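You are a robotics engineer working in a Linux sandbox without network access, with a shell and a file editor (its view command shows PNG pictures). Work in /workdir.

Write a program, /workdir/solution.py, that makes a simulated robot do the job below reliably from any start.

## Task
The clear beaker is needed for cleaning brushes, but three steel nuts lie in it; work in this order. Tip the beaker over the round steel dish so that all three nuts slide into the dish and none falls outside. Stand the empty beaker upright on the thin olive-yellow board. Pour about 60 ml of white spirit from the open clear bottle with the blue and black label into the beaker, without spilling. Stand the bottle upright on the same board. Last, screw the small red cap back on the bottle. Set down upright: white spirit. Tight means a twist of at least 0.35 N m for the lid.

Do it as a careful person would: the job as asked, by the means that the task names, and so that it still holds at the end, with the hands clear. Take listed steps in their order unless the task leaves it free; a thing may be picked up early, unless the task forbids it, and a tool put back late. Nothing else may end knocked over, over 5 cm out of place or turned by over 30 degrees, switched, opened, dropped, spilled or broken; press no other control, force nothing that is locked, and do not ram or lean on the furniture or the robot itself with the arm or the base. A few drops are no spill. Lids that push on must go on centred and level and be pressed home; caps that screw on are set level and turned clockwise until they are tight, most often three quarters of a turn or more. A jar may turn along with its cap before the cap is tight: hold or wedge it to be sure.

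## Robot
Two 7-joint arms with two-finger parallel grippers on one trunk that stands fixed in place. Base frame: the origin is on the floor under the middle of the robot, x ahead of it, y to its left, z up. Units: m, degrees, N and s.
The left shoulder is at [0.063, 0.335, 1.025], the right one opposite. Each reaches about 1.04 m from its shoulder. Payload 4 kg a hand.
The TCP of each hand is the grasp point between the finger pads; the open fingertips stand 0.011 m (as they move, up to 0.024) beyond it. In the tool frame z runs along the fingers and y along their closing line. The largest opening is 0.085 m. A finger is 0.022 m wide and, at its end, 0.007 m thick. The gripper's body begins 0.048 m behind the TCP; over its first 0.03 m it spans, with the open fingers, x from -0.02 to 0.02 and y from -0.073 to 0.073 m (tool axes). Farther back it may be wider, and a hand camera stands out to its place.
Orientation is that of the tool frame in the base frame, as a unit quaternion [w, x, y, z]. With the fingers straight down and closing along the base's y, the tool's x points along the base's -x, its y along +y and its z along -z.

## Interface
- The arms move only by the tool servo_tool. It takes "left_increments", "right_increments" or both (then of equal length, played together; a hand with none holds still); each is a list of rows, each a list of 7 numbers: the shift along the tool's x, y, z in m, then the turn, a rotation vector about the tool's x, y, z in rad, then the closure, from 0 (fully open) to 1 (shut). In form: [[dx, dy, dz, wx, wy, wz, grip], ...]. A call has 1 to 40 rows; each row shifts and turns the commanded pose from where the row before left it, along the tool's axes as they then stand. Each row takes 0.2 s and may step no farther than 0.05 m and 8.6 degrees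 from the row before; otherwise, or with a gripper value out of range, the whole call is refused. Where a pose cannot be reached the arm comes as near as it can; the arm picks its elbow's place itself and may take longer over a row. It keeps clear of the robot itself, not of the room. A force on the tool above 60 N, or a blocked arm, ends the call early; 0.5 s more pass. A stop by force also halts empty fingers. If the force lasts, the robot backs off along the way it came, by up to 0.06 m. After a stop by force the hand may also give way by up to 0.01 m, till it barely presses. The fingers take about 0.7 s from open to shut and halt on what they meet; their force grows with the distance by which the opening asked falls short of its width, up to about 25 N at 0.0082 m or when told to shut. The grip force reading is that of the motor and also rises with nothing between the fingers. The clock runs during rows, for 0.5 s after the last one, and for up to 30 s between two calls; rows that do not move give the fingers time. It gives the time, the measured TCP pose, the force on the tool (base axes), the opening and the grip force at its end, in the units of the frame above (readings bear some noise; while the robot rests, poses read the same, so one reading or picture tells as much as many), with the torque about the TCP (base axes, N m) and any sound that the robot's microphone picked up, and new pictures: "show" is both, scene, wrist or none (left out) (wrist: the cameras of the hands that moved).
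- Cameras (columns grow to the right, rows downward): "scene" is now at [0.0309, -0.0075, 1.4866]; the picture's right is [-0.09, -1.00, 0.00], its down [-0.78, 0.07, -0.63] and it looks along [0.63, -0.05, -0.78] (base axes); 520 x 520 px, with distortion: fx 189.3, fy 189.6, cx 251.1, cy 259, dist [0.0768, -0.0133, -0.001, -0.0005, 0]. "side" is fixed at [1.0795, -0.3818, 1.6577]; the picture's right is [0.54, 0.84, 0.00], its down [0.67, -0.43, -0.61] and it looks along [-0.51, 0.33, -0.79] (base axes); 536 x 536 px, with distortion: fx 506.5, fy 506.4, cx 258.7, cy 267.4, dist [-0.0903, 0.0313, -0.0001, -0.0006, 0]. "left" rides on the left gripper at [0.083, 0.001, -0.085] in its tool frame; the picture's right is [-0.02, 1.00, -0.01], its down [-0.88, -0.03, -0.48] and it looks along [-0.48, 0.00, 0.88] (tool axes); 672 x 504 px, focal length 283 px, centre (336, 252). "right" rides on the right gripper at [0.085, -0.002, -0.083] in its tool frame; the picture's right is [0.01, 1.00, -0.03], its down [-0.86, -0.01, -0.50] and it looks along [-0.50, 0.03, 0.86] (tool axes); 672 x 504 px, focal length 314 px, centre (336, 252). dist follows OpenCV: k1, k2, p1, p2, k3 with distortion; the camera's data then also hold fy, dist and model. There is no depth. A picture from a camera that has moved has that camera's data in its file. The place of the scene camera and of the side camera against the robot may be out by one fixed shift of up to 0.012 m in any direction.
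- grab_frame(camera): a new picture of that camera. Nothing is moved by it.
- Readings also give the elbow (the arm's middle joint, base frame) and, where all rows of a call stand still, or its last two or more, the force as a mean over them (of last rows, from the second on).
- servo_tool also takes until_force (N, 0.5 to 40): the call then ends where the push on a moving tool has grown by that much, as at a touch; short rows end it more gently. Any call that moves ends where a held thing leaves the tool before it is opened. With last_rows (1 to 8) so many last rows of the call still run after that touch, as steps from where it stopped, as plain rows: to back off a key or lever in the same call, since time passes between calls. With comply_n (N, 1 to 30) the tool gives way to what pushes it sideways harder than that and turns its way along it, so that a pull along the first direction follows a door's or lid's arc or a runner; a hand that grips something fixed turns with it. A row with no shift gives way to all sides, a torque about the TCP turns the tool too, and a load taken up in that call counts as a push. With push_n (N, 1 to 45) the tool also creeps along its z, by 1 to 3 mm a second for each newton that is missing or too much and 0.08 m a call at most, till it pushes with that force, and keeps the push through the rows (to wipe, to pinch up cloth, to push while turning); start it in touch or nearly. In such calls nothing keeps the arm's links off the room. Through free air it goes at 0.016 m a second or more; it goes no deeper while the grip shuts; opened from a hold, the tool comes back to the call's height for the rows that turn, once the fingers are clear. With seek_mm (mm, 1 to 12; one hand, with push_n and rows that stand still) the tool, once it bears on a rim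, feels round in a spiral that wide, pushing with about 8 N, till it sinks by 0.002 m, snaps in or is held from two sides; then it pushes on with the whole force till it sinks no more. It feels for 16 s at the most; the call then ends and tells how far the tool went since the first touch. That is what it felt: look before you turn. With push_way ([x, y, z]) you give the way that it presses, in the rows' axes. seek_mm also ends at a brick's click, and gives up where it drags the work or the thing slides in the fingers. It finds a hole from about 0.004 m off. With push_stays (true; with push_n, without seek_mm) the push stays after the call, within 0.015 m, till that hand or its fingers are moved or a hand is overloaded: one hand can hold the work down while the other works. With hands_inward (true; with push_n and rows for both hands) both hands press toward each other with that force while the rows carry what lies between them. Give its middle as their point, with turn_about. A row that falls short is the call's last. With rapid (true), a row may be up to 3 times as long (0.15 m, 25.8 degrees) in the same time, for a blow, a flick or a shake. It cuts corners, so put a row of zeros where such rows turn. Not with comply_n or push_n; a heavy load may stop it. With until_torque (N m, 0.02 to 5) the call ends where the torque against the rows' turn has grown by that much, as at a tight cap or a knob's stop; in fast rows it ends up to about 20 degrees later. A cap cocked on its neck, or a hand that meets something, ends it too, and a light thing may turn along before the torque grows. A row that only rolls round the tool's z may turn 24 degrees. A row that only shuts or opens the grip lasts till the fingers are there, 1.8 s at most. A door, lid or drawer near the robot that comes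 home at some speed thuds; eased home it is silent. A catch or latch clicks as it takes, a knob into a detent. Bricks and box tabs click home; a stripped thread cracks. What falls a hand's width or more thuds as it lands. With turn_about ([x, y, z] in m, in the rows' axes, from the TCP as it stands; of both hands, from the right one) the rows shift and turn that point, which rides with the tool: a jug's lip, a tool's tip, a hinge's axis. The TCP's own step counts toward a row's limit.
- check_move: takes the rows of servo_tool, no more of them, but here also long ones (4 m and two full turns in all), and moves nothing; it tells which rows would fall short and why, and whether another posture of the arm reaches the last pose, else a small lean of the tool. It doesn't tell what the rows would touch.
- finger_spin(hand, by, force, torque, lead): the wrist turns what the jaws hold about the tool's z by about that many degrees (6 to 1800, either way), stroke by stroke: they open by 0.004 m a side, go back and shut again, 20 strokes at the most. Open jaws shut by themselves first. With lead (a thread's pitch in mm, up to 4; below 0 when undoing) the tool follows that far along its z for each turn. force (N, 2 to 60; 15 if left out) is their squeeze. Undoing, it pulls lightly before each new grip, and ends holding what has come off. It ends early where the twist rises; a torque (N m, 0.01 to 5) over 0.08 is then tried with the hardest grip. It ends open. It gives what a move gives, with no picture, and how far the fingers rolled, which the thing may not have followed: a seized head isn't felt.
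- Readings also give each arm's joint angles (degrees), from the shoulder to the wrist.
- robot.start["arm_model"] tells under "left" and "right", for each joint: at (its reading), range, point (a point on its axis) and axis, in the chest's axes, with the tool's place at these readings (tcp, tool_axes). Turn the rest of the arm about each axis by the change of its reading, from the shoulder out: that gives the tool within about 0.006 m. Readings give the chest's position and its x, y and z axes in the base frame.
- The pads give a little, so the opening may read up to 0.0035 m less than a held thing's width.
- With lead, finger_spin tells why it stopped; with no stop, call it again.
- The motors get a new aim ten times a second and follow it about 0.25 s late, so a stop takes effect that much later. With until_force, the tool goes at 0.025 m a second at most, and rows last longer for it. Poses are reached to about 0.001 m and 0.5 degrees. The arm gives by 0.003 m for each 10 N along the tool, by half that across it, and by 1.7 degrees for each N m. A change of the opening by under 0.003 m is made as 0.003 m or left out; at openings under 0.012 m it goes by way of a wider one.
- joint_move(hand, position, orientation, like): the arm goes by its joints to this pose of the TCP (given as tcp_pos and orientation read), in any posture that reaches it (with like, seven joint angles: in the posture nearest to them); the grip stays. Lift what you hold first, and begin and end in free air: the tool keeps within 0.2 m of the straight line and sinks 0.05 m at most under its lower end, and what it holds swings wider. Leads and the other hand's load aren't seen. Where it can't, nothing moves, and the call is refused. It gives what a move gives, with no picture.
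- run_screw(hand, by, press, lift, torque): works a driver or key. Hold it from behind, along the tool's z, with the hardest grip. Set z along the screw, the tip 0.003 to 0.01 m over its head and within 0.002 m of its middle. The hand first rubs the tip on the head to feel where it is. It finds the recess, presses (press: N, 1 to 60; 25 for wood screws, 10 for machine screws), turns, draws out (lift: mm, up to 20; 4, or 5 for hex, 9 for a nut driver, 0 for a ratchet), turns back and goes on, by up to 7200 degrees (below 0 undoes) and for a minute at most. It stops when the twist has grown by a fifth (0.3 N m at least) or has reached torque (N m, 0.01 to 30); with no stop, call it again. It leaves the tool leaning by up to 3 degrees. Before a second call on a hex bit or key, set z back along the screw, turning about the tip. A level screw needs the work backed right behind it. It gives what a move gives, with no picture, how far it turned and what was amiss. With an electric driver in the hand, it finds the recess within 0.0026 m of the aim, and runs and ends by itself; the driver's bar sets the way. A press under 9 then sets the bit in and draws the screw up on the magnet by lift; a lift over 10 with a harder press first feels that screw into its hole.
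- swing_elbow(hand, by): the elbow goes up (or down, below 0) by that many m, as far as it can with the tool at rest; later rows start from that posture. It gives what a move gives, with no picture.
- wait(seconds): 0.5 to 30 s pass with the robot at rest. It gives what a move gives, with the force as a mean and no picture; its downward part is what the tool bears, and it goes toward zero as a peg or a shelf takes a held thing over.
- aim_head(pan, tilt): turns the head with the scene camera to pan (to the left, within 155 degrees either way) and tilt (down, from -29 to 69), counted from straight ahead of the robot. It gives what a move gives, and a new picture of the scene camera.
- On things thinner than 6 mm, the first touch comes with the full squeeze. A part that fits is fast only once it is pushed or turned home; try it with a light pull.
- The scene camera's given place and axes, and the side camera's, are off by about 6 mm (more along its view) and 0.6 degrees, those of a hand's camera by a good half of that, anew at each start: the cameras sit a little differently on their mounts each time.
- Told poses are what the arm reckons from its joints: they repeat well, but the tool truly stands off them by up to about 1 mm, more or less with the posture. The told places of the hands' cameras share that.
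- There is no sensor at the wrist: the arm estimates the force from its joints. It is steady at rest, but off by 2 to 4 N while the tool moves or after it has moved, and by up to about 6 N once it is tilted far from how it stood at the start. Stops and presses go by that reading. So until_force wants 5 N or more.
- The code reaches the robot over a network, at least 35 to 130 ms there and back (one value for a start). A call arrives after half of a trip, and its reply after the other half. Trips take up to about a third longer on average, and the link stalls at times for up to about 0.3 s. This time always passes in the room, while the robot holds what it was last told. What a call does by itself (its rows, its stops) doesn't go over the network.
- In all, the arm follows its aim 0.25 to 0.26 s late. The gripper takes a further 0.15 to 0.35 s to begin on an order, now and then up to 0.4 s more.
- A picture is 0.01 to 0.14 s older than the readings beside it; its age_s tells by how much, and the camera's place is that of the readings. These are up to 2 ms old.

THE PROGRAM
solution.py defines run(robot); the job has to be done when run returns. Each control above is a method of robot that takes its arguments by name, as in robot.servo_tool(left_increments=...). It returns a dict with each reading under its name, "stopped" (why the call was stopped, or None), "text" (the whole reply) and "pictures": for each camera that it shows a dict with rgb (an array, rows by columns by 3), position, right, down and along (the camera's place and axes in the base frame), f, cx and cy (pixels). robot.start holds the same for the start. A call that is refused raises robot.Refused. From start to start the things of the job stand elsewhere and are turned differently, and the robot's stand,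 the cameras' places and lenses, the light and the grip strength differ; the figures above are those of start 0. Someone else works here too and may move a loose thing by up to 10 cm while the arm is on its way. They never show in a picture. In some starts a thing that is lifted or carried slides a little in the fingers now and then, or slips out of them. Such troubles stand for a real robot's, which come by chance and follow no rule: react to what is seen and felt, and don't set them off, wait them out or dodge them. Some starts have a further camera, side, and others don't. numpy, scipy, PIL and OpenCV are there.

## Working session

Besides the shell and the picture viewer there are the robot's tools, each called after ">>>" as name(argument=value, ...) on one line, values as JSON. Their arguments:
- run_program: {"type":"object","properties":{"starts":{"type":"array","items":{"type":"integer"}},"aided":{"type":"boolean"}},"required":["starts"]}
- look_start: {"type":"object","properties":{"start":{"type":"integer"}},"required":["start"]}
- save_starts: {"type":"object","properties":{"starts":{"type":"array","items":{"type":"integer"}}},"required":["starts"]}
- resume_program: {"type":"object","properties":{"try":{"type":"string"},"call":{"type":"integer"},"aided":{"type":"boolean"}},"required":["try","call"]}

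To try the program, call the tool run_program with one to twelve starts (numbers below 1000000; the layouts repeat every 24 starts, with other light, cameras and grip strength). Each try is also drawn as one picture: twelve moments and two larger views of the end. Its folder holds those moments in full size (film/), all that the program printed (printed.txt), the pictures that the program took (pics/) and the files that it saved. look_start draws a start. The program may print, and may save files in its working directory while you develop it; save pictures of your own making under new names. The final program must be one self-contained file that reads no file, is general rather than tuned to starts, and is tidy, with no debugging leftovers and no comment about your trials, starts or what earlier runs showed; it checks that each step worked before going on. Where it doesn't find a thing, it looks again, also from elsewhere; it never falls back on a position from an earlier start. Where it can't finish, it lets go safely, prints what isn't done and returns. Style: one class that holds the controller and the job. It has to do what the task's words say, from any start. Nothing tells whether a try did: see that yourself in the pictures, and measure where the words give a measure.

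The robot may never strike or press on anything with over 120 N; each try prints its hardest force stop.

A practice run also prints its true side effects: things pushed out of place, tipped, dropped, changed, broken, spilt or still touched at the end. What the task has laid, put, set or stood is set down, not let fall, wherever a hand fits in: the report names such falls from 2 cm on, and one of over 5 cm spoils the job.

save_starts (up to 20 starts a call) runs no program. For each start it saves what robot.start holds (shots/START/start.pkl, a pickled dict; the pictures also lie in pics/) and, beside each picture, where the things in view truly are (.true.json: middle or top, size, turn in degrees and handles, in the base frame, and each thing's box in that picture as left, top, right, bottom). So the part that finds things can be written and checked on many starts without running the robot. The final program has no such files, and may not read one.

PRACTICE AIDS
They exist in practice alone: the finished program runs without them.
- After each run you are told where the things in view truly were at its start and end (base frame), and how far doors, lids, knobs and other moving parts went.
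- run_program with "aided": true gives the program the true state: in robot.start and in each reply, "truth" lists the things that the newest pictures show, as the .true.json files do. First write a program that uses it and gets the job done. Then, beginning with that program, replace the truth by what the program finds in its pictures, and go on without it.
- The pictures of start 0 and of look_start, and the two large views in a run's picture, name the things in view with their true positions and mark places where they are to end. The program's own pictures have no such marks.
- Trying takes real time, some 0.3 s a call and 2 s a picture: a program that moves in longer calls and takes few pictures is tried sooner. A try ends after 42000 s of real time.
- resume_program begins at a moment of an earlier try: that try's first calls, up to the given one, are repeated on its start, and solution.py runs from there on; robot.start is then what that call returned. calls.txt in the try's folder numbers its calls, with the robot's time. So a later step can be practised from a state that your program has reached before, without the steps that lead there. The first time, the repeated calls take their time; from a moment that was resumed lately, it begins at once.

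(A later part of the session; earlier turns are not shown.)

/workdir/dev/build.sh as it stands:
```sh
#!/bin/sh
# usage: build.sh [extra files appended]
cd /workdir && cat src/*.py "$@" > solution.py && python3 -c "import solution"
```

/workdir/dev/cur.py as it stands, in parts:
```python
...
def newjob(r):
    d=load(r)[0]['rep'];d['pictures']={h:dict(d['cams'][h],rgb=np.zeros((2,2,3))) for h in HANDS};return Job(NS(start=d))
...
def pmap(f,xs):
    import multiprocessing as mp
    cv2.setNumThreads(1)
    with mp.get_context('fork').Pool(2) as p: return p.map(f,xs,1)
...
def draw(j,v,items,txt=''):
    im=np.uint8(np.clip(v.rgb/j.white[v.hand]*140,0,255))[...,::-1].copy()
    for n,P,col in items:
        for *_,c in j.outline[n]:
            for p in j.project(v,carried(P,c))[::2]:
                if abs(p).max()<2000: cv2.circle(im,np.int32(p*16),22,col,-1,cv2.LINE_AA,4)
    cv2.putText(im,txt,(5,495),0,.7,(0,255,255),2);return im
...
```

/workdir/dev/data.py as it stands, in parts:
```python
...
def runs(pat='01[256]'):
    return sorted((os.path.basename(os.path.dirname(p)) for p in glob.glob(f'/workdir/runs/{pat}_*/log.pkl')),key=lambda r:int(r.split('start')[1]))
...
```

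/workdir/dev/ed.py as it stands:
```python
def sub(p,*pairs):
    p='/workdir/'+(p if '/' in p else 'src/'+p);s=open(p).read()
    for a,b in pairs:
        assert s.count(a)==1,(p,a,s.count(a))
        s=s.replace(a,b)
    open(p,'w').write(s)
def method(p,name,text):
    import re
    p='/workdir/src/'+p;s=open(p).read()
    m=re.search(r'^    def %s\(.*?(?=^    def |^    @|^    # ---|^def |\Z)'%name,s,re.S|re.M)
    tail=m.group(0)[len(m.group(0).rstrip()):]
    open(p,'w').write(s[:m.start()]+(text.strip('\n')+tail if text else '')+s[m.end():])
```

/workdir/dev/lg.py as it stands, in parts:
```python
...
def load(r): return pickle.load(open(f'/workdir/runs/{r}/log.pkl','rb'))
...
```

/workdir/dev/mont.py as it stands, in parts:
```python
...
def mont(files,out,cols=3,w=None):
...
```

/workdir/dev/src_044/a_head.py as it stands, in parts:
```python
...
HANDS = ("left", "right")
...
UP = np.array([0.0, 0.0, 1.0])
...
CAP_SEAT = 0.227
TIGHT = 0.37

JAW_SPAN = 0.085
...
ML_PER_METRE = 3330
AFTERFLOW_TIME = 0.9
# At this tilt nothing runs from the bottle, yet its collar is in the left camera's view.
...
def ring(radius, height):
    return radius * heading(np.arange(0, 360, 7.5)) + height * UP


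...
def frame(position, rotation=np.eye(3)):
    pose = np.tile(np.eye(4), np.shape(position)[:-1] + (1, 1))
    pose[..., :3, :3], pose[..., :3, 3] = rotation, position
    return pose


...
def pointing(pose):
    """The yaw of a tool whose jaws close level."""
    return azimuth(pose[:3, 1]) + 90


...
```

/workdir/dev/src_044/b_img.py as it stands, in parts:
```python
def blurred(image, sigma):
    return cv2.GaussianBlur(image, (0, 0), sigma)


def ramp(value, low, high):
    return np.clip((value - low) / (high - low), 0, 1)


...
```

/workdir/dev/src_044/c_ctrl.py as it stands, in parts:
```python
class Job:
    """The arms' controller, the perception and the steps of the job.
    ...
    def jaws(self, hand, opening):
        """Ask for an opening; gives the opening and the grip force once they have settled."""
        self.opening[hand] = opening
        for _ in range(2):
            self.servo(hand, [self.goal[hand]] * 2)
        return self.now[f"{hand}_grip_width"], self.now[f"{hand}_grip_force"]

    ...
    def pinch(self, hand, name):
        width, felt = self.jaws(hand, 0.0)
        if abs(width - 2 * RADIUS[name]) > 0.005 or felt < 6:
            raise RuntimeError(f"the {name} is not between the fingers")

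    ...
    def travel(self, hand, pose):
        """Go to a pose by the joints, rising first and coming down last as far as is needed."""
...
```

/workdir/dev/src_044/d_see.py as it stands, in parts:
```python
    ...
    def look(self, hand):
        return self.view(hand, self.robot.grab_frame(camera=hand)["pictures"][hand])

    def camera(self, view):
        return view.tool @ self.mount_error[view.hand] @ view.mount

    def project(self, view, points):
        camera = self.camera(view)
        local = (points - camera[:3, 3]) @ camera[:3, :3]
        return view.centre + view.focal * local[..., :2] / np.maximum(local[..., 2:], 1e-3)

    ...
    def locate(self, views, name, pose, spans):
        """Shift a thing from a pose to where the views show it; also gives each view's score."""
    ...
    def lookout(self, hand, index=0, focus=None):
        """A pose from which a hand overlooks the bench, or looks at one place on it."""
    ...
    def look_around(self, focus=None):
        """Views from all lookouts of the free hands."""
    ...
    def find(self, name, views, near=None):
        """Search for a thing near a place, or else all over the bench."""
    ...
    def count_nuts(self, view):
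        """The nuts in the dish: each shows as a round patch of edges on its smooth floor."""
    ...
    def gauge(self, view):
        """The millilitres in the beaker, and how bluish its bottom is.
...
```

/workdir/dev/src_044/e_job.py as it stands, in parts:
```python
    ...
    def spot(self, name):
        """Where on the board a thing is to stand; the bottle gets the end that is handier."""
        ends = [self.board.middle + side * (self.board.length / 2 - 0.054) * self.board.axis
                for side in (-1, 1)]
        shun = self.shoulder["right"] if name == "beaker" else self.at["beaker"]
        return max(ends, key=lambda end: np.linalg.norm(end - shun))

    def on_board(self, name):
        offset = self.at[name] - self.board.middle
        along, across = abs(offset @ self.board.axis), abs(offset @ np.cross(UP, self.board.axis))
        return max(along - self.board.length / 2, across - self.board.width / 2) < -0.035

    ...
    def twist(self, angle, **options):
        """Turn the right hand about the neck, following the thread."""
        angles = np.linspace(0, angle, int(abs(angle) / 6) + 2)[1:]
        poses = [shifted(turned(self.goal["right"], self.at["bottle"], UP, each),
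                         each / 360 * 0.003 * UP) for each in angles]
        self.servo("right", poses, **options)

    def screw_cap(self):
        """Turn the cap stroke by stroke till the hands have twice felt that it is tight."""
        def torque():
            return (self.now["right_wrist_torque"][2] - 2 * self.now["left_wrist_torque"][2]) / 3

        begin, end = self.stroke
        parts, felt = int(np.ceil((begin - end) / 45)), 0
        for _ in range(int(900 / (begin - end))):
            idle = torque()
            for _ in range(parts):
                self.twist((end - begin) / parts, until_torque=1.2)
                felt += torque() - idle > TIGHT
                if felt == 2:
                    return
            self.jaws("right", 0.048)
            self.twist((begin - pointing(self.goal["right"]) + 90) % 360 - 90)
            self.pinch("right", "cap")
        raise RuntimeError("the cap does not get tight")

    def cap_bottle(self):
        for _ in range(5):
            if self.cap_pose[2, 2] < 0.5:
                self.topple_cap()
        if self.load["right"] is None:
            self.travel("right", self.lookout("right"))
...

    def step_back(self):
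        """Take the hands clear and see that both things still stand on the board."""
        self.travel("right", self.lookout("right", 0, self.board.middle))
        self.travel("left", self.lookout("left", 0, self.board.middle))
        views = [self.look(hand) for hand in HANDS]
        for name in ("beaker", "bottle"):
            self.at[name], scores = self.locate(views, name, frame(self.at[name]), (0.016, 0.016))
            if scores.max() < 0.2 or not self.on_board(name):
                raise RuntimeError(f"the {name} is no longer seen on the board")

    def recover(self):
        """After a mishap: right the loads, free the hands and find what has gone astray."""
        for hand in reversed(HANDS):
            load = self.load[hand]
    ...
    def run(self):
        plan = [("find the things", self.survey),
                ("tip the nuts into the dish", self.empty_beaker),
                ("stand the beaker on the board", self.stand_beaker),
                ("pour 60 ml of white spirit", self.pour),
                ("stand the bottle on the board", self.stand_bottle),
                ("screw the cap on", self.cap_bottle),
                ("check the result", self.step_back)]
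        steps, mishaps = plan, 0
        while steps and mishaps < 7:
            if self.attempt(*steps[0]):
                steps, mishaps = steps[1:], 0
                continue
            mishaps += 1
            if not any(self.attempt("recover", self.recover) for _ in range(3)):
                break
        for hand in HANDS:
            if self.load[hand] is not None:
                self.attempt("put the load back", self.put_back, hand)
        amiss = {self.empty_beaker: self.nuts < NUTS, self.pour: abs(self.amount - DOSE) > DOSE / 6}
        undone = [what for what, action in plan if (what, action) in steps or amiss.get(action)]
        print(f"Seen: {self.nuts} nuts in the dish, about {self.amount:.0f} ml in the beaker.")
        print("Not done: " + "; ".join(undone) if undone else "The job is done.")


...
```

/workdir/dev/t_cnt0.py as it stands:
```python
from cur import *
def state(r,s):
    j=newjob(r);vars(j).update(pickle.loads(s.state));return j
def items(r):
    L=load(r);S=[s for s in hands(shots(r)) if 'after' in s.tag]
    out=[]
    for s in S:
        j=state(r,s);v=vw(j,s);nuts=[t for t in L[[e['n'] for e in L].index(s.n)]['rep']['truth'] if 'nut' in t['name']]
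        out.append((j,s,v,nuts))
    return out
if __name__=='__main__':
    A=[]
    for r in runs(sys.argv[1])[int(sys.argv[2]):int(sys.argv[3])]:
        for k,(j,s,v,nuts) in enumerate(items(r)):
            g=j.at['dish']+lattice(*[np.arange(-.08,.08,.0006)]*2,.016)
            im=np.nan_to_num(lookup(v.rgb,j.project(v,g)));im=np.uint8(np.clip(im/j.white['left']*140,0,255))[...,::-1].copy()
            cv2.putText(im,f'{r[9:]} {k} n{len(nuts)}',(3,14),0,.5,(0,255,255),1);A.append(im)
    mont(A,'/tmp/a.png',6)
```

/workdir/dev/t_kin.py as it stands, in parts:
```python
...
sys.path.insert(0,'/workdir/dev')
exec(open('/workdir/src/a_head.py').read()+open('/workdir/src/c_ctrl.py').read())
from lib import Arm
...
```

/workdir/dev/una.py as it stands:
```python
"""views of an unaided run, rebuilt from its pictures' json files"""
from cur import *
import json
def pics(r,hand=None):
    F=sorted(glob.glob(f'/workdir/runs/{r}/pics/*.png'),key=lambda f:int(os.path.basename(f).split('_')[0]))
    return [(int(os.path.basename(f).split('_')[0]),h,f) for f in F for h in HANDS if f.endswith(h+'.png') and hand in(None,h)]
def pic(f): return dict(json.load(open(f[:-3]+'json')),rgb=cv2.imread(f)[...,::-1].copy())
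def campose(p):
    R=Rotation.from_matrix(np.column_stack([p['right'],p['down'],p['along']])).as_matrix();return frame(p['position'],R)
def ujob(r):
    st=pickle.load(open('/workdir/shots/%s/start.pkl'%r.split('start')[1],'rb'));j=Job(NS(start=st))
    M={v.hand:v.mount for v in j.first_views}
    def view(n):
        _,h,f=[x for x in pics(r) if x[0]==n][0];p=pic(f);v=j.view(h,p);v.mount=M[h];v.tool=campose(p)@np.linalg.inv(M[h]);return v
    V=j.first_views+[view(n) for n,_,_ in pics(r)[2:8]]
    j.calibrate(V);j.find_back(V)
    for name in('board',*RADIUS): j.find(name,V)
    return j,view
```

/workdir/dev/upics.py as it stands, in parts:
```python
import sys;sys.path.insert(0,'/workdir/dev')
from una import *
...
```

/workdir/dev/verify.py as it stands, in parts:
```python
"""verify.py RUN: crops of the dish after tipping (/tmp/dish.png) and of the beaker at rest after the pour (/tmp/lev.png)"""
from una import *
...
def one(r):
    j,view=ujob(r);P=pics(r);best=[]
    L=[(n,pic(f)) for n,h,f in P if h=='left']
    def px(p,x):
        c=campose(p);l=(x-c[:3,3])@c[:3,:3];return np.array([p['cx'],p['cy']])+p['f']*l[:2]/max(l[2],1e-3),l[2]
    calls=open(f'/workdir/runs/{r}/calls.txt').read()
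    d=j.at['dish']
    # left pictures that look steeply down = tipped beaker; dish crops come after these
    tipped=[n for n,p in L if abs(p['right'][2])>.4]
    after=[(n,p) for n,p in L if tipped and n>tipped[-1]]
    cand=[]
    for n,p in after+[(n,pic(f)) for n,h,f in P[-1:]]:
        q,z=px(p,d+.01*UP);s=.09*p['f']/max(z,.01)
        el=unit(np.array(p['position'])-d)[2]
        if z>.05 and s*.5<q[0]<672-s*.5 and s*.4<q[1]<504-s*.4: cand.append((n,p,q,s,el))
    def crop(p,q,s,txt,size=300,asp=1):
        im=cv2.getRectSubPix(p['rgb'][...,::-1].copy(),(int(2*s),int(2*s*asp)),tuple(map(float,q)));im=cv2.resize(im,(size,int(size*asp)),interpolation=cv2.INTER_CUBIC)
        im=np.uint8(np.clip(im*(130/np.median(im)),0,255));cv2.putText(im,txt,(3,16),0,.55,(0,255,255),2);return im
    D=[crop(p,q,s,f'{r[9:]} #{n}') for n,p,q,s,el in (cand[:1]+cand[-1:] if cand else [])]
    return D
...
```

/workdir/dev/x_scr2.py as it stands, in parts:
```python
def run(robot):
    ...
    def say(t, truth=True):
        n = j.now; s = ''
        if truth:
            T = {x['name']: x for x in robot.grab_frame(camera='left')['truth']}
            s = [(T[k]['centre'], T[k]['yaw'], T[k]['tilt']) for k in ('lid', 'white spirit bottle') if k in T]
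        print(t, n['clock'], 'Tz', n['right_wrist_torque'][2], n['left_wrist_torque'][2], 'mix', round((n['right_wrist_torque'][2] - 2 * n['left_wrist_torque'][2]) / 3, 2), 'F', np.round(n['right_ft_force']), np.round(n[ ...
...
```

>>> resume_program(try="044_start334", call=213, aided=true)

```text
start 334: the program ran to its end; ended at 323 s after 32 calls; force stops 0; side effects: white spirit is still touched; white spirit/cap is still touched; picture: runs/048_start334/film.png
truly, at the start (base frame, m): lab beaker middle [0.626, 0.195, 0.81], turned -105.0 degrees; steel parts dish middle [0.597, 0.477, 0.784], turned -100.0 degrees; painted hardboard offcut middle [0.761, 0.006, 0.765], turned 163.0 degrees; white spirit bottle middle [0.869, -0.203, 0.884], turned -144.0 degrees
truly, at the end (base frame, m): lab beaker middle [0.779, 0.069, 0.814], turned -86.0 degrees; steel parts dish middle [0.597, 0.477, 0.784], turned -100.0 degrees; painted hardboard offcut middle [0.761, 0.005, 0.765], turned 163.0 degrees; white spirit bottle middle [0.743, -0.058, 0.889], turned -140.0 degrees; lid middle [0.742, -0.056, 1.003], turned 15.0 degrees; extractor plug middle [1.002, -0.133, 0.878], turned -84.0 degrees; drill plug middle [0.977, 0.086, 0.878], turned -84.0 degrees; extractor cord middle [1.035, -0.059, 0.775]; extractor switch middle [0.882, 0.266, 1.052], turned to -0.0 degrees (shut 0.0, open 50.0); extractor fan middle [0.973, 0.215, 0.963], turned to 0.0 degrees (shut 0.0, open 360.0); filter cartridge middle [1.151, -0.03, 0.808], turned -89.0 degrees
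truly, parts that move: extractor switch turns from 0 (shut) to 50 (open) degrees: -0 at the start, -0 to -0 on the way, -0 at the end; filter door turns from 0 (shut) to 110 (open) degrees: 0 at the start, 0 to 0 on the way, 0 at the end; extractor fan turns from 0 (shut) to 360 (open) degrees: 0 at the start, 0 to 0 on the way, 0 at the end; dust drawer slides from 0 (shut) to 90 (open) mm: 0 at the start, 0 to 0 on the way, 0 at the end; table crank turns from 0 (shut) to 8000 (open) degrees: -0 at the start, -0 to -0 on the way, -0 at the end
pitch 49.70461076074679 yaw 62.2608756946226 centre [ 0.7443 -0.058   1.0241] left [0.7445, -0.0568, 0.8522] [28.9, 63.7, -0.1, 96.6, 1.2, -58.4, -0.3]
start 279.4 Tz -0.23 1.18 mix -0.86 F [-3.  0.  0.] [-5. -5. -0.] [  6.  43.  -4.  60. -35.  56.  68.] stopped in row 17 (right hand): the force on the t [([0.745, -0.059, 1.005], -68.0, 0), ([0.745, -0.059, 0.888], -134.0, 0)]
tw 281.5 Tz -0.14 1.04 mix -0.74 F [-1.  1. -0.] [-6. -4.  1.] [ 34.  35.  22.  78. -26.  31.  20.]  [([0.745, -0.058, 1.005], -108.0, 0), ([0.745, -0.058, 0.888], -134.0, 0)]
tw 283.7 Tz -0.08 1.24 mix -0.85 F [ 1. -0. -1.] [-5. -7.  3.] [ 58.  51.  57.  62. -17.  52. -37.]  [([0.744, -0.058, 1.004], -148.0, 0), ([0.744, -0.058, 0.888], -134.0, 0)]
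idle 292.2 Tz -0.28 1.06 mix -0.8 F [-4. -2. -0.] [-4. -3.  1.] [  6.  43.  -5.  60. -34.  56.  68.]  
tw 294.2 Tz -0.25 0.83 mix -0.64 F [-3.  0.  0.] [-4. -2.  0.] [ 33.  35.  21.  77. -26.  31.  20.]  [([0.746, -0.058, 1.004], 172.0, 0), ([0.745, -0.058, 0.888], -134.0, 0)]
tw 296.4 Tz -0.1 0.89 mix -0.63 F [0. 0. 0.] [-4. -2. -1.] [ 58.  51.  58.  62. -18.  52. -37.]  [([0.745, -0.058, 1.003], 132.0, 0), ([0.745, -0.058, 0.888], -135.0, 0)]
idle 305.4 Tz -0.31 0.84 mix -0.66 F [-4.  0. -0.] [-3. -3. -2.] [  6.  44.  -6.  60. -34.  56.  67.]  
tw 307.4 Tz -0.15 0.99 mix -0.71 F [-2. -1.  1.] [-4. -3. -0.] [ 33.  35.  20.  77. -25.  31.  19.]  [([0.746, -0.058, 1.003], 92.0, 0), ([0.745, -0.058, 0.888], -135.0, 0)]
tw 309.7 Tz 0.0 0.71 mix -0.47 F [-1. -3.  3.] [-3. -1. -1.] [ 58.  51.  57.  61. -18.  52. -37.]  [([0.746, -0.058, 1.003], 52.0, 0), ([0.745, -0.058, 0.888], -135.0, 0)]
idle 318.2 Tz -0.19 0.74 mix -0.56 F [-3. -0.  2.] [-3. -3. -0.] [  6.  44.  -6.  60. -33.  55.  68.]  
tw 320.6 Tz 0.49 0.38 mix -0.09 F [-2. -0.  2.] [-3. -2. -1.] [ 32.  35.  19.  77. -25.  32.  20.]  [([0.745, -0.058, 1.002], 24.0, 0), ([0.745, -0.058, 0.888], -137.0, 0)]
tw 322.8 Tz 0.75 0.06 mix 0.21 F [-1. -3.  4.] [-6. -2.  0.] [ 58.  50.  56.  62. -17.  51. -36.]  [([0.742, -0.056, 1.003], 15.0, 1), ([0.743, -0.058, 0.889], -141.0, 1)]
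```

```bash
cd /workdir && cat > dev/x_scr3.py <<'EOF'

def run(robot):
    n = robot.start
    print({k: v for k, v in n.items() if k not in ('pictures', 'text', 'truth', 'arm_model') and 'chest' not in k and 'elbow' not in k})
    for _ in range(3):
        n = robot.wait(seconds=.5); print(n['right_wrist_torque'], n['left_wrist_torque'], n['right_ft_force'], n['left_ft_force'])
EOF
dev/build.sh dev/x_scr3.py
```

```text
(no output)
```

>>> resume_program(try="044_start334", call=221, aided=true)

```text
start 334: the program ran to its end; ended at 299 s after 3 calls; force stops 0; side effects: white spirit is still touched; white spirit/cap is still touched; picture: runs/049_start334/film.png
truly, at the start (base frame, m): lab beaker middle [0.626, 0.195, 0.81], turned -105.0 degrees; steel parts dish middle [0.597, 0.477, 0.784], turned -100.0 degrees; painted hardboard offcut middle [0.761, 0.006, 0.765], turned 163.0 degrees; white spirit bottle middle [0.869, -0.203, 0.884], turned -144.0 degrees
truly, at the end (base frame, m): lab beaker middle [0.779, 0.069, 0.814], turned -86.0 degrees; steel parts dish middle [0.597, 0.477, 0.784], turned -100.0 degrees; steel nut middle [0.596, 0.475, 0.78], turned 86.0 degrees; steel nut middle [0.557, 0.472, 0.78], turned 138.0 degrees; painted hardboard offcut middle [0.762, 0.006, 0.765], turned 163.0 degrees; white spirit bottle middle [0.745, -0.058, 0.888], turned -134.0 degrees; lid middle [0.746, -0.058, 1.004], turned 172.0 degrees; extractor plug middle [1.002, -0.133, 0.878], turned -84.0 degrees; drill plug middle [0.977, 0.086, 0.878], turned -84.0 degrees; extractor cord middle [1.035, -0.059, 0.775]; extractor switch middle [0.882, 0.266, 1.052], turned to -0.0 degrees (shut 0.0, open 50.0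); extractor fan middle [0.973, 0.215, 0.963], turned to 0.0 degrees (shut 0.0, open 360.0); filter cartridge middle [1.151, -0.03, 0.808], turned -89.0 degrees
truly, parts that move: extractor switch turns from 0 (shut) to 50 (open) degrees: -0 at the start, -0 to -0 on the way, -0 at the end; extractor fan turns from 0 (shut) to 360 (open) degrees: 0 at the start, 0 to 0 on the way, 0 at the end
{'stopped': None, 'clock': 295.2, 'left_tcp_pos': [0.7449, -0.0566, 0.8521], 'left_orientation': [0.164, 0.749, -0.201, 0.61], 'left_ft_force': [-3.4, -1.9, 1.0], 'left_wrist_torque': [-0.12, -0.29, 0.72], 'left_grip_width': 0.0656, 'left_grip_force': 14.2, 'left_joint angles': [28.9, 63.8, -0.1, 96.5, 1.2, -58.7, -0.3], 'right_tcp_pos': [0.7374, -0.0613, 1.0236], 'right_orientation': [-0.063, 0.922, 0.182, 0.336], 'right_ft_force': [-0.8, -0.6, 1.3], 'right_wrist_torque': [0.34, 0.17, -0.01], 'right_grip_width': 0.0344, 'right_grip_force': 29.8, 'right_joint angles': [33.9, 34.9, 21.8, 77.4, -26.4, 31.3, 20.1], "right joints allow a turn about the tool's z of": [220.0, -210.0], 'head pan, tilt': [11.3, 40.4]}
[0.33, 0.08, -0.05] [-0.16, -0.24, 0.75] [-2.4, -1.3, 1.9] [-3.2, -2.3, 1.3]
[0.34, 0.08, -0.03] [-0.14, -0.22, 0.75] [-2.4, -1.3, 2.0] [-3.0, -2.3, 1.4]
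[0.37, 0.09, -0.05] [-0.16, -0.23, 0.76] [-2.5, -1.4, 2.2] [-3.0, -2.1, 1.0]
```

```bash
cd /workdir/dev && cat > /tmp/e.py <<'EOF'
import sys;sys.path.insert(0,'/workdir/dev')
from ed import *
sub('a_head.py',("TIGHT = 0.37\n","THREAD_TURN = 265\nTIGHT = 0.37\n"))
method('e_job.py','screw_cap','''
    def screw_cap(self):
        """Turn the cap stroke by stroke till the hands have twice felt that it is tight.

        The arms' torque estimates drift, so they count only once the thread can have run out.
        """
        def torque():
            return (self.now["right_wrist_torque"][2] - 2 * self.now["left_wrist_torque"][2]) / 3

        begin, end = self.stroke
        parts, total, felt = int(np.ceil((begin - end) / 45)), 0, 0
        while total < 900:
            idle = torque()
            for _ in range(parts):
                self.twist((end - begin) / parts, until_torque=1.2)
                total += (begin - end) / parts
                felt += total > THREAD_TURN and torque() - idle > TIGHT
                if felt == 2:
                    return
            self.jaws("right", 0.048)
            self.twist((begin - pointing(self.goal["right"]) + 90) % 360 - 90)
            self.pinch("right", "cap")
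        raise RuntimeError("the cap does not get tight")
''')
EOF
python3 /tmp/e.py; cat > t_fa.py <<'EOF'
from una import *
np.set_printoptions(precision=3,suppress=True,linewidth=200)
import re
END={324:(.662,-.12),325:(.689,-.188),326:(.662,-.138),327:(.785,-.097),328:(.787,-.007),329:(.795,-.121),330:(.713,-.004),331:(.775,-.207),332:(.745,-.094),333:(.816,-.065),334:(.779,.069),335:(.676,-.053)}
def one(k):
    r='044_start%d'%k;j,view=ujob(r);P=pics(r);V=[view(n) for n,_,_ in P[-2:]]
    at=np.array([*END[k],j.bench+.004]);j.at['beaker'],sc=j.locate(V,'beaker',frame(at),(.016,.016))
    o=j.at['beaker']-j.board.middle
    print(k,sc,j.at['beaker']-at,'margins',np.array([j.board.length/2-abs(o@j.board.axis),j.board.width/2-abs(o@np.cross(UP,j.board.axis))]),round(j.board.length,3))
    if k==331: mont([draw(j,v,[('beaker',frame(j.at['beaker']),(0,0,255))])[60:400,150:520] for v in V],'/tmp/b.png',2)
    if k==325:
        A=[]
        for n,h,f in P[8:40]:
            if h=='left':
                v=view(n);q=j.project(v,j.at['dish'])
                if 40<np.degrees(np.arcsin(-v.tool[2,2]))<47 and abs(v.tool[2,1])<.2 and 0<q[1]<400:
                    A.append(cv2.resize(cv2.getRectSubPix(cv2.imread(f),(185,170),tuple(map(float,q))),None,fx=2,fy=2));print(n,j.count_nuts(v))
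        mont(A,'/tmp/c.png',2)
pmap(one,list(END))
cv2.imwrite('/tmp/a.png',np.hstack([cv2.imread('/tmp/b.png'),cv2.imread('/tmp/c.png')[:340]]))
EOF
python3 t_fa.py
```

```text
325 [0.053 0.602] [ 0.001  0.001 -0.002] margins [0.053 0.056] 0.237
51 2
53 2
327 [0.066 0.475] [-0.001 -0.    -0.   ] margins [0.054 0.056] 0.241
329 [0.102 0.363] [ 0.  0. -0.] margins [0.054 0.058] 0.232
331 [0.057 0.147] [ 0.002 -0.003 -0.   ] margins [0.05  0.051] 0.246
333 [0.065 0.423] [ 0.001 -0.002 -0.001] margins [0.055 0.054] 0.242
335 [0.056 0.532] [-0.002  0.002 -0.002] margins [0.051 0.056] 0.237
324 [0.277 0.395] [ 0.    -0.001  0.002] margins [0.051 0.053] 0.242
326 [0.165 0.67 ] [-0.002 -0.001 -0.001] margins [0.056 0.056] 0.247
328 [0.259 0.403] [-0.     0.001  0.   ] margins [0.052 0.054] 0.245
330 [0.175 0.421] [-0.001  0.001 -0.001] margins [0.053 0.055] 0.243
332 [0.089 0.63 ] [ 0.001 -0.001 -0.001] margins [0.052 0.054] 0.241
334 [0.054 0.24 ] [ 0.004 -0.003 -0.   ] margins [0.057 0.054] 0.241
```

View /tmp/a.png

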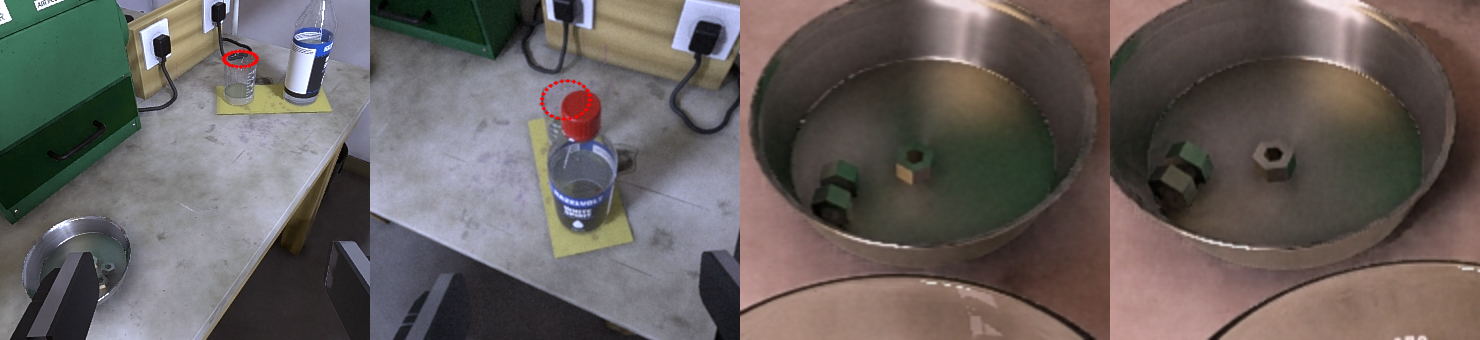

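```bash
cd /workdir/dev && cat > t_cnt7.py <<'EOF'
from una import *
from t_cnt0 import items
np.set_printoptions(precision=2,suppress=True,linewidth=200)
def get(k):
    r='044_start%d'%k;j,view=ujob(r);out=[]
    for n,h,f in pics(r)[8:45]:
        if h=='left':
            v=view(n);q=j.project(v,j.at['dish'])
            if 40<np.degrees(np.arcsin(-v.tool[2,2]))<47 and abs(v.tool[2,1])<.2 and 0<q[1]<400:
                out.append((k,v,j.white,j.mount_error,j.at['dish'],3))
    return out
if not os.path.exists('/tmp/cnt.pkl'):
    D=sum(pmap(get,list(range(324,336))),[])
    for r in runs('043'):
        for j,s,v,nuts in items(r)[::3]: D.append((int(r[9:]),v,j.white,j.mount_error,j.at['dish'],sum(np.linalg.norm((t['centre']-j.at['dish'])[:2])<.07 for t in nuts)))
    pickle.dump(D,open('/tmp/cnt.pkl','wb'))
D=pickle.load(open('/tmp/cnt.pkl','rb'));j=newjob('043_start302');N=np.array([d[-1] for d in D]);K=np.array([d[0] for d in D])
def peaks(d,mode,lo,hi,sig,rad,r0,r1):
    k,v,j.white,j.mount_error,foot,_=d
    rgb=np.log(v.rgb/j.white['left']+.1)
    if mode=='dog': e=np.linalg.norm(blurred(rgb,1)-blurred(rgb,2),axis=-1)
    else: e=np.sqrt(np.maximum(cv2.cornerMinEigenVal(np.float32(rgb.mean(-1)),mode),0))
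    m=ramp(e,lo,hi)
    for size in ((r0,.017),(r1,.042)):
        m*=cv2.fillConvexPoly(np.zeros_like(m),np.int32(j.project(v,foot+ring(*size)).round()),1)
    sc=v.focal/np.linalg.norm(foot-j.camera(v)[:3,3]);out=[]
    for _ in range(4):
        _,x,_,p=cv2.minMaxLoc(blurred(m,sig*sc));out.append(x);cv2.circle(m,p,round(rad*sc),0,-1)
    return out
def one(p):
    P=np.array([peaks(d,p[0],*p[1],p[2],p[3],*p[4]) for d in D]);a,b=P[N==3,2],P[N==3,3]
    return ((a.mean()-b.mean())/(a.std()+b.std()),p,np.sort(a)[:4],np.sort(b)[-4:],P[N==0,0].max().round(2),P[K==325,2])
print(*one(('dog',(.015,.04),.0056,.014,(.059,.069))))
R=pmap(one,list(product((3,5),((.008,.016),(.01,.02),(.012,.03),(.005,.03)),(.004,.0056),(.012,.014),((.059,.069),(.064,.069)))))
for x in sorted(R,key=lambda x:-x[0])[:6]: print(round(x[0],2),*x[1:])
EOF
python3 t_cnt7.py
```

```text
1.5853127475487336 ('dog', (0.015, 0.04), 0.0056, 0.014, (0.059, 0.069)) [0.44 0.45 0.47 0.51] [0.53 0.54 0.55 0.57] 0.46 [0.51 0.47]
0.79 (3, (0.012, 0.03), 0.004, 0.014, (0.059, 0.069)) [0.73 0.73 0.77 0.77] [0.85 0.88 0.89 0.89] 0.85 [0.8  0.88]
0.76 (3, (0.012, 0.03), 0.004, 0.012, (0.059, 0.069)) [0.73 0.77 0.79 0.79] [0.86 0.88 0.89 0.9 ] 0.85 [0.8  0.92]
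0.76 (3, (0.005, 0.03), 0.004, 0.014, (0.059, 0.069)) [0.78 0.78 0.79 0.82] [0.89 0.91 0.92 0.92] 0.89 [0.85 0.9 ]
0.76 (3, (0.005, 0.03), 0.004, 0.012, (0.059, 0.069)) [0.79 0.82 0.83 0.83] [0.9  0.91 0.92 0.92] 0.89 [0.85 0.93]
0.75 (3, (0.012, 0.03), 0.0056, 0.012, (0.059, 0.069)) [0.62 0.63 0.63 0.66] [0.79 0.81 0.81 0.84] 0.77 [0.73 0.83]
0.7 (3, (0.005, 0.03), 0.0056, 0.012, (0.059, 0.069)) [0.67 0.7  0.7  0.7 ] [0.83 0.85 0.85 0.87] 0.82 [0.79 0.86]
```

```bash
cd /workdir/dev && sed -i 's/^R=pmap.*/print(K);R=pmap(one,list(product((3,5,7),((.025,.05),(.03,.08),(.02,.06),(.04,.1)),(.003,.0045),(.011,.013,.015),((.059,.069),(.064,.069)))))/' t_cnt7.py && python3 t_cnt7.py
```

```text
1.5853127475487336 ('dog', (0.015, 0.04), 0.0056, 0.014, (0.059, 0.069)) [0.44 0.45 0.47 0.51] [0.53 0.54 0.55 0.57] 0.46 [0.51 0.47]
[324 325 325 326 327 328 329 329 330 330 331 332 333 334 335 302 302 305 305 306 306 308 308 311 311 312 312 314 314 319 319 320 320 321 321 322 322 323 323]
1.79 (7, (0.03, 0.08), 0.003, 0.013, (0.059, 0.069)) [0.83 0.87 0.89 0.89] [0.84 0.85 0.87 0.91] 0.78 [0.9  0.94]
1.66 (5, (0.04, 0.1), 0.003, 0.013, (0.059, 0.069)) [0.63 0.66 0.67 0.69] [0.71 0.71 0.73 0.77] 0.63 [0.81 0.85]
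1.59 (7, (0.04, 0.1), 0.003, 0.013, (0.059, 0.069)) [0.77 0.8  0.81 0.84] [0.85 0.86 0.87 0.9 ] 0.71 [0.84 0.92]
1.54 (7, (0.04, 0.1), 0.0045, 0.011, (0.059, 0.069)) [0.59 0.65 0.68 0.68] [0.69 0.7  0.71 0.73] 0.5 [0.68 0.81]
1.5 (7, (0.04, 0.1), 0.0045, 0.013, (0.059, 0.069)) [0.54 0.56 0.58 0.62] [0.63 0.64 0.64 0.65] 0.5 [0.58 0.74]
1.47 (7, (0.04, 0.1), 0.003, 0.015, (0.059, 0.069)) [0.65 0.76 0.76 0.77] [0.77 0.78 0.78 0.78] 0.71 [0.76 0.85]
```

```bash
cd /workdir/dev && cat > /tmp/e.py <<'EOF'
import sys;sys.path.insert(0,'/workdir/dev')
from ed import *
method('e_job.py','step_back','''
    def step_back(self):
        """Take the hands clear and see that both things still stand on the board."""
        self.travel("right", self.lookout("right", 0, self.board.middle))
        self.travel("left", self.lookout("left", 0, self.board.middle))
        views = [self.look(hand) for hand in HANDS]
        for name in ("beaker", "bottle"):
            self.at[name], scores = self.locate(views, name, frame(self.at[name]), (0.016, 0.016))
            if scores.max() < 0.2:
                self.find(name, self.look_around(self.at[name]), self.at[name])
            if not self.on_board(name):
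                raise RuntimeError(f"the {name} no longer stands on the board")
''')
sub('e_job.py',('print("Not done: " +','print("Not done or not confirmed: " +'))
EOF
python3 /tmp/e.py; cat > t_lev.py <<'EOF'
"""t_lev.py RUN: gauge history + crops of the beaker at rest after the pour (/tmp/a.png), dish at the count (/tmp/dish.png)"""
from una import *
np.set_printoptions(precision=0,suppress=True,linewidth=200)
def one(r):
    j,view=ujob(r);P=pics(r);L=[l.split() for l in open(f'/workdir/runs/{r}/calls.txt') if l[0].isdigit()]
    T=[float(l[1]) for l in L if l[3]=='grab_frame'];P=P[2:];assert len(T)==len(P)
    left=[(n,t,tuple(np.round(json.load(open(f[:-3]+'json'))['position'],2))) for (n,h,f),t in zip(P,T) if h=='left']
    pos=np.array([x[2] for x in left]);d=np.linalg.norm(pos[:,None]-pos,axis=-1)<.015
    W=[x for x,k in zip(left,d[d.sum(1).argmax()]) if k]
    v=view(W[0][0]);j.at['beaker'],sc=j.locate([v],'beaker',frame(j.spot('beaker')),(.11,.11))
    G=np.array([(t,j.gauge(view(n))[0]) for n,t,_ in W[-22:]])
    v=view(W[-1][0]);q=j.project(v,j.at['beaker']+.035*UP);s=.062*v.focal/np.linalg.norm(j.at['beaker']-j.camera(v)[:3,3])*1.35
    def crop(v,q,s,txt,size):
        im=cv2.resize(cv2.getRectSubPix(v.rgb,(int(2*s),int(2*s)),tuple(map(float,q))),(size,size),interpolation=cv2.INTER_CUBIC)
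        im=np.uint8(np.clip(im/j.white['left']*140,0,255))[...,::-1].copy();cv2.putText(im,txt,(3,16),0,.55,(0,255,255),2);return im
    a=crop(v,q,s,f'{r[9:]} {G[-4:,1].mean():.0f}',330)
    for n,_,_ in left:
        v=view(n);q=j.project(v,j.at['dish']+.02*UP)
        if n>20 and 40<np.degrees(np.arcsin(-v.tool[2,2]))<57 and abs(v.tool[2,1])<.02 and 0<q[1]<400 and np.linalg.norm(v.tool[:3,3]-j.at['dish'])<.27: b=crop(v,q,95,r[9:],220);break
    else: b=np.zeros((220,220,3),np.uint8)
    g=G[:-1].reshape(-1,3,2).mean(1);print(r[9:],g[:,1],(g[:,0]-g[-2,0]).round(1).tolist())
    return a,b
R=sorted(os.path.basename(x) for x in glob.glob(f'/workdir/runs/{sys.argv[1]}*'))
out=pmap(one,R);mont([o[0] for o in out],'/tmp/a.png',4);mont([o[1] for o in out],'/tmp/dish.png',6)
cv2.imwrite('/tmp/a.png',np.vstack([cv2.imread('/tmp/a.png'),cv2.imread('/tmp/dish.png')]))
EOF
python3 t_lev.py 044
```

```text
325 [32. 37. 45. 49. 54. 58. 60.] [-6.8, -5.5, -4.2, -2.9, -1.5, 0.0, 3.0]
327 [19. 28. 30. 34. 38. 51. 58.] [-5.4, -4.4, -3.1, -2.1, -1.0, 0.0, 3.4]
329 [60. 60. 60. 60. 60. 61. 61.] [-6.8, -5.4, -4.0, -2.9, -1.4, 0.0, 2.9]
331 [12. 21. 22. 30. 43. 50. 58.] [-7.1, -5.8, -4.4, -3.0, -1.7, 0.0, 3.9]
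333 [ 0. 19. 31. 43. 46. 56. 58.] [-7.0, -5.7, -4.5, -3.0, -1.4, 0.0, 3.4]
335 [25. 29. 39. 44. 51. 56. 57.] [-6.1, -5.0, -4.0, -2.6, -1.3, 0.0, 2.7]
324 [15. 26. 34. 38. 46. 55. 59.] [-6.4, -5.2, -4.1, -2.6, -1.5, 0.0, 2.8]
326 [10. 16. 31. 33. 40. 49. 55.] [-5.8, -4.7, -3.6, -2.2, -1.1, 0.0, 3.4]
328 [127. 128. 128. 127. 128. 126. 128.] [-5.8, -4.8, -3.6, -2.3, -1.3, 0.0, 2.6]
330 [22. 27. 35. 42. 46. 54. 60.] [-6.0, -4.9, -3.8, -2.4, -1.1, 0.0, 3.3]
332 [17. 25. 30. 40. 43. 55. 58.] [-5.7, -4.7, -3.4, -2.4, -1.3, 0.0, 3.0]
334 [ 8. 19. 29. 30. 45. 52. 59.] [-6.8, -5.5, -4.2, -2.9, -1.6, 0.0, 3.7]
```

View /tmp/a.png

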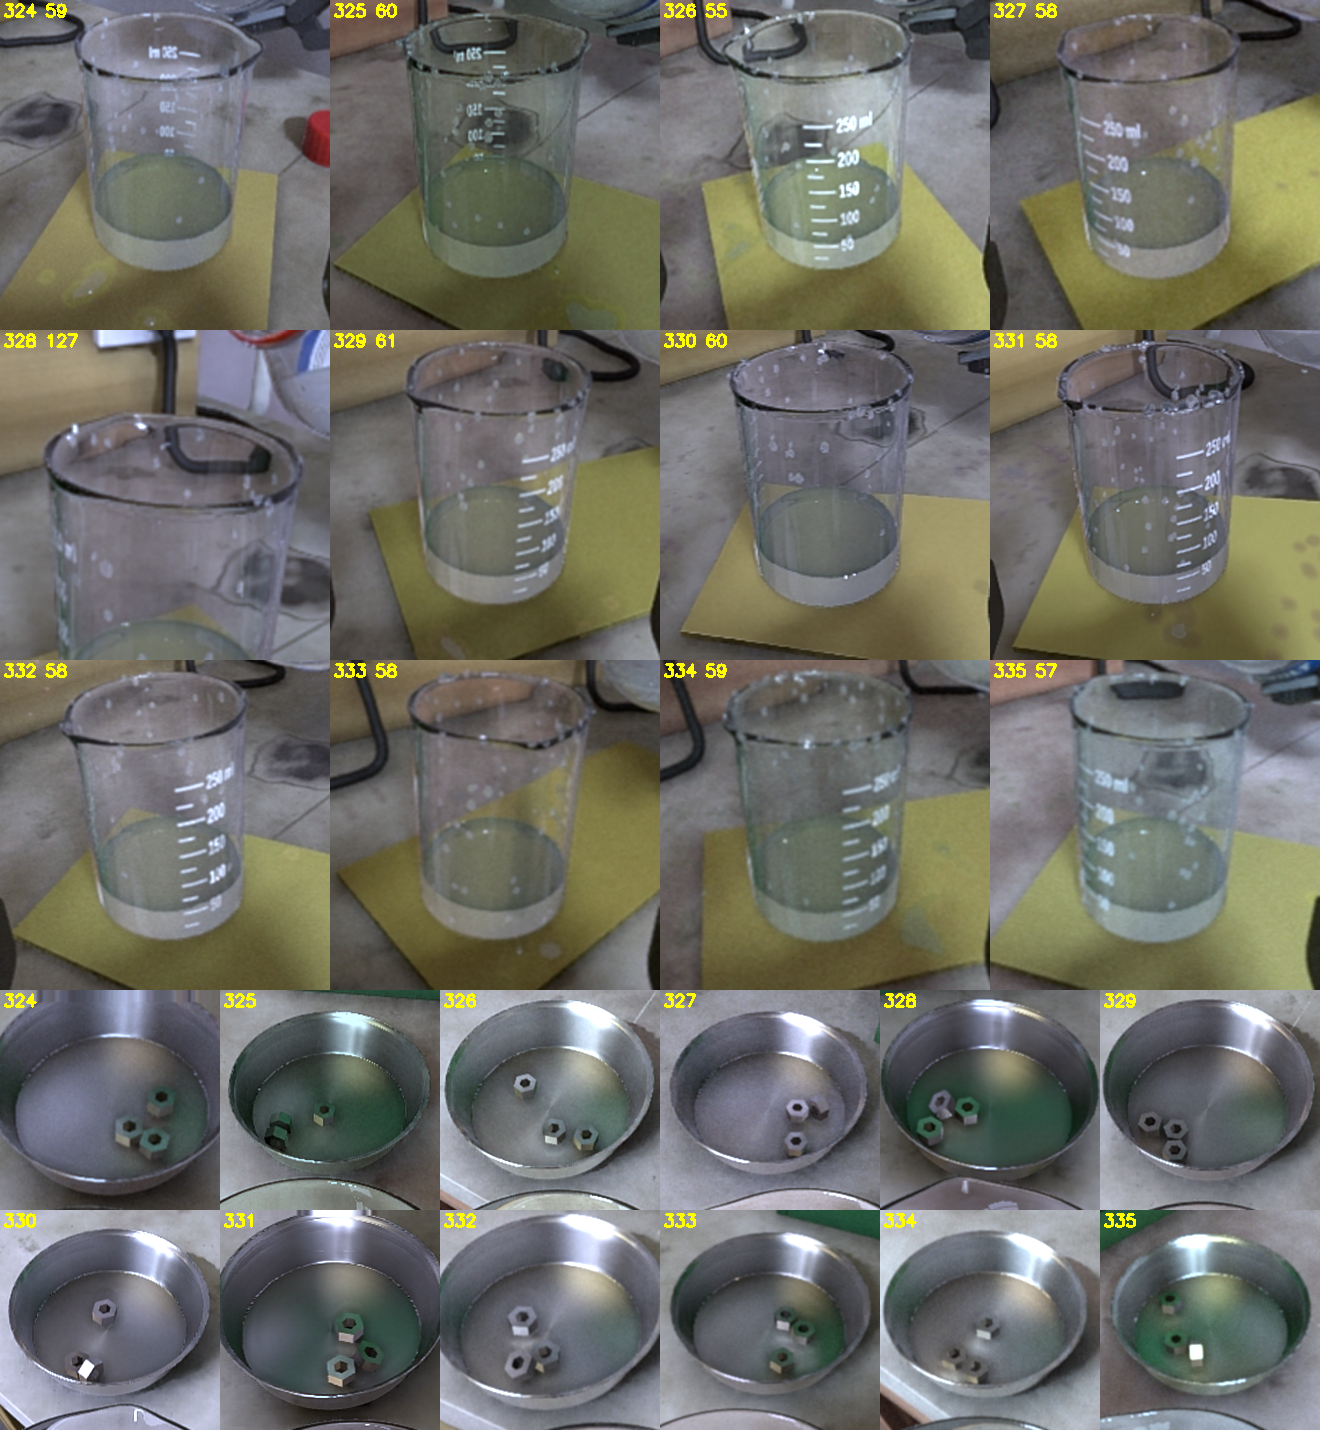

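```bash
cd /workdir && sed -i 's/^AFTERFLOW_TIME = 0.9/AFTERFLOW_TIME = 0.6/' src/a_head.py && cat > dev/x_sb.py <<'EOF'

class Sb(Watch):
    DRY = True
    def locate(s, views, name, pose, spans):
        p, sc = Job.locate(s, views, name, pose, spans)
        if inspect.stack(0)[1].function == 'step_back': print(name, sc); sc = sc * (name != 'beaker')
        return p, sc
KIND = Sb
EOF
dev/build.sh dev/wrap.py dev/x_sb.py
```

```text
(no output)
```

>>> run_program(starts=[331,334,322], aided=true)

```text
start 331: the program ran to its end; ended at 392 s after 196 calls; force stops 0; side effects: none; picture: runs/050_start331/film.png
truly, at the start (base frame, m): lab beaker middle [0.688, -0.054, 0.8], turned -97.0 degrees; steel parts dish middle [0.752, 0.307, 0.773], turned 118.0 degrees; painted hardboard offcut middle [0.71, -0.243, 0.754], turned -58.0 degrees; white spirit bottle middle [0.748, -0.459, 0.874], turned 109.0 degrees; lid middle [0.596, -0.387, 0.763], turned -102.0 degrees; extractor switch middle [0.886, 0.043, 1.041], turned to -0.0 degrees (shut 0.0, open 50.0)
truly, at the end (base frame, m): lab beaker middle [0.762, -0.195, 0.804], turned -114.0 degrees; steel parts dish middle [0.752, 0.307, 0.773], turned 119.0 degrees; steel nut middle [0.747, 0.298, 0.77], turned 36.0 degrees; steel nut middle [0.707, 0.296, 0.77], turned 111.0 degrees; steel nut middle [0.715, 0.322, 0.77], turned 135.0 degrees; painted hardboard offcut middle [0.71, -0.243, 0.754], turned -58.0 degrees; white spirit bottle middle [0.652, -0.275, 0.878], turned 20.0 degrees; lid middle [0.652, -0.275, 0.992], turned -73.0 degrees
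truly, parts that move: extractor switch turns from 0 (shut) to 50 (open) degrees: -0 at the start, -0 to -0 on the way, -0 at the end; filter door turns from 0 (shut) to 110 (open) degrees: 0 at the start, 0 to 0 on the way, 0 at the end; extractor fan turns from 0 (shut) to 360 (open) degrees: 0 at the start, 0 to 0 on the way, 0 at the end; dust drawer slides from 0 (shut) to 90 (open) mm: 0 at the start, 0 to 0 on the way, 0 at the end; table crank turns from 0 (shut) to 8000 (open) degrees: -0 at the start, -0 to -0 on the way, -0 at the end; table vice screw turns from -634 (shut) to 2336 (open) degrees: 0 at the start, 0 to 0 on the way, 0 at the end; drill table slides from 0 (shut) to 200 (open) mm: -0 at the start, -0 to -0 on the way, -0 at the end
 seek 150
beaker [0.136  0.3078]
bottle [0.5532 0.3068]
Seen: 3 nuts in the dish, about 0 ml in the beaker.
Not done or not confirmed: pour 60 ml of white spirit
calls 196 clock 392.2 real 689

start 334: the program ran to its end; ended at 370 s after 185 calls; force stops 0; side effects: none; picture: runs/050_start334/film.png
truly, at the start (base frame, m): lab beaker middle [0.626, 0.195, 0.81], turned -105.0 degrees; steel parts dish middle [0.597, 0.477, 0.784], turned -100.0 degrees; painted hardboard offcut middle [0.761, 0.006, 0.765], turned 163.0 degrees; white spirit bottle middle [0.869, -0.203, 0.884], turned -144.0 degrees
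truly, at the end (base frame, m): lab beaker middle [0.78, 0.069, 0.814], turned -85.0 degrees; steel parts dish middle [0.597, 0.477, 0.784], turned -100.0 degrees; steel nut middle [0.584, 0.484, 0.78], turned 56.0 degrees; steel nut middle [0.563, 0.457, 0.78], turned 178.0 degrees; steel nut middle [0.559, 0.494, 0.78], turned 108.0 degrees; painted hardboard offcut middle [0.761, 0.006, 0.765], turned 163.0 degrees; white spirit bottle middle [0.743, -0.058, 0.888], turned -138.0 degrees; lid middle [0.743, -0.058, 1.002], turned 18.0 degrees; extractor switch middle [0.882, 0.266, 1.052], turned to -0.0 degrees (shut 0.0, open 50.0); filter door middle [0.885, 0.385, 0.964], turned to 0.0 degrees (shut 0.0, open 110.0)
truly, parts that move: extractor switch turns from 0 (shut) to 50 (open) degrees: -0 at the start, -0 to -0 on the way, -0 at the end; filter door turns from 0 (shut) to 110 (open) degrees: 0 at the start, 0 to 0 on the way, 0 at the end; extractor fan turns from 0 (shut) to 360 (open) degrees: 0 at the start, 0 to 0 on the way, 0 at the end; dust drawer slides from 0 (shut) to 90 (open) mm: 0 at the start, 0 to 0 on the way, 0 at the end; table crank turns from 0 (shut) to 8000 (open) degrees: -0 at the start, -0 to -0 on the way, -0 at the end
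beaker [0.1344 0.2856]
bottle [0.3982 0.4187]
Seen: 3 nuts in the dish, about 0 ml in the beaker.
Not done or not confirmed: pour 60 ml of white spirit
calls 185 clock 370.1 real 610

start 322: the program ran to its end; ended at 404 s after 196 calls; force stops 0; side effects: none; picture: runs/050_start322/film.png
truly, at the start (base frame, m): lab beaker middle [0.819, 0.121, 0.816], turned 86.0 degrees; steel parts dish middle [0.677, 0.452, 0.79], turned -148.0 degrees; painted hardboard offcut middle [0.67, 0.111, 0.771], turned 14.0 degrees; white spirit bottle middle [0.847, -0.236, 0.89], turned -165.0 degrees; lid middle [0.666, -0.259, 0.78], turned -118.0 degrees
truly, at the end (base frame, m): lab beaker middle [0.652, 0.171, 0.82], turned 85.0 degrees; steel parts dish middle [0.676, 0.452, 0.79], turned -148.0 degrees; steel nut middle [0.661, 0.497, 0.787], turned -112.0 degrees; steel nut middle [0.675, 0.474, 0.787], turned -78.0 degrees; painted hardboard offcut middle [0.67, 0.111, 0.771], turned 14.0 degrees; white spirit bottle middle [0.688, 0.05, 0.894], turned 110.0 degrees; lid middle [0.688, 0.05, 1.008], turned -29.0 degrees; filter door middle [0.915, 0.333, 0.97], turned to 0.0 degrees (shut 0.0, open 110.0); extractor switch middle [0.905, 0.214, 1.058], turned to -0.0 degrees (shut 0.0, open 50.0)
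truly, parts that move: filter door turns from 0 (shut) to 110 (open) degrees: 0 at the start, 0 to 0 on the way, 0 at the end; extractor switch turns from 0 (shut) to 50 (open) degrees: -0 at the start, -0 to -0 on the way, -0 at the end; dust drawer slides from 0 (shut) to 90 (open) mm: 0 at the start, 0 to 0 on the way, 0 at the end; table crank turns from 0 (shut) to 8000 (open) degrees: -0 at the start, -0 to -0 on the way, -0 at the end; extractor fan turns from 0 (shut) to 360 (open) degrees: 0 at the start, 0 to 0 on the way, 0 at the end
beaker [0.3062 0.3601]
bottle [0.4815 0.5339]
Seen: 3 nuts in the dish, about 0 ml in the beaker.
Not done or not confirmed: pour 60 ml of white spirit
calls 196 clock 403.9 real 666
```

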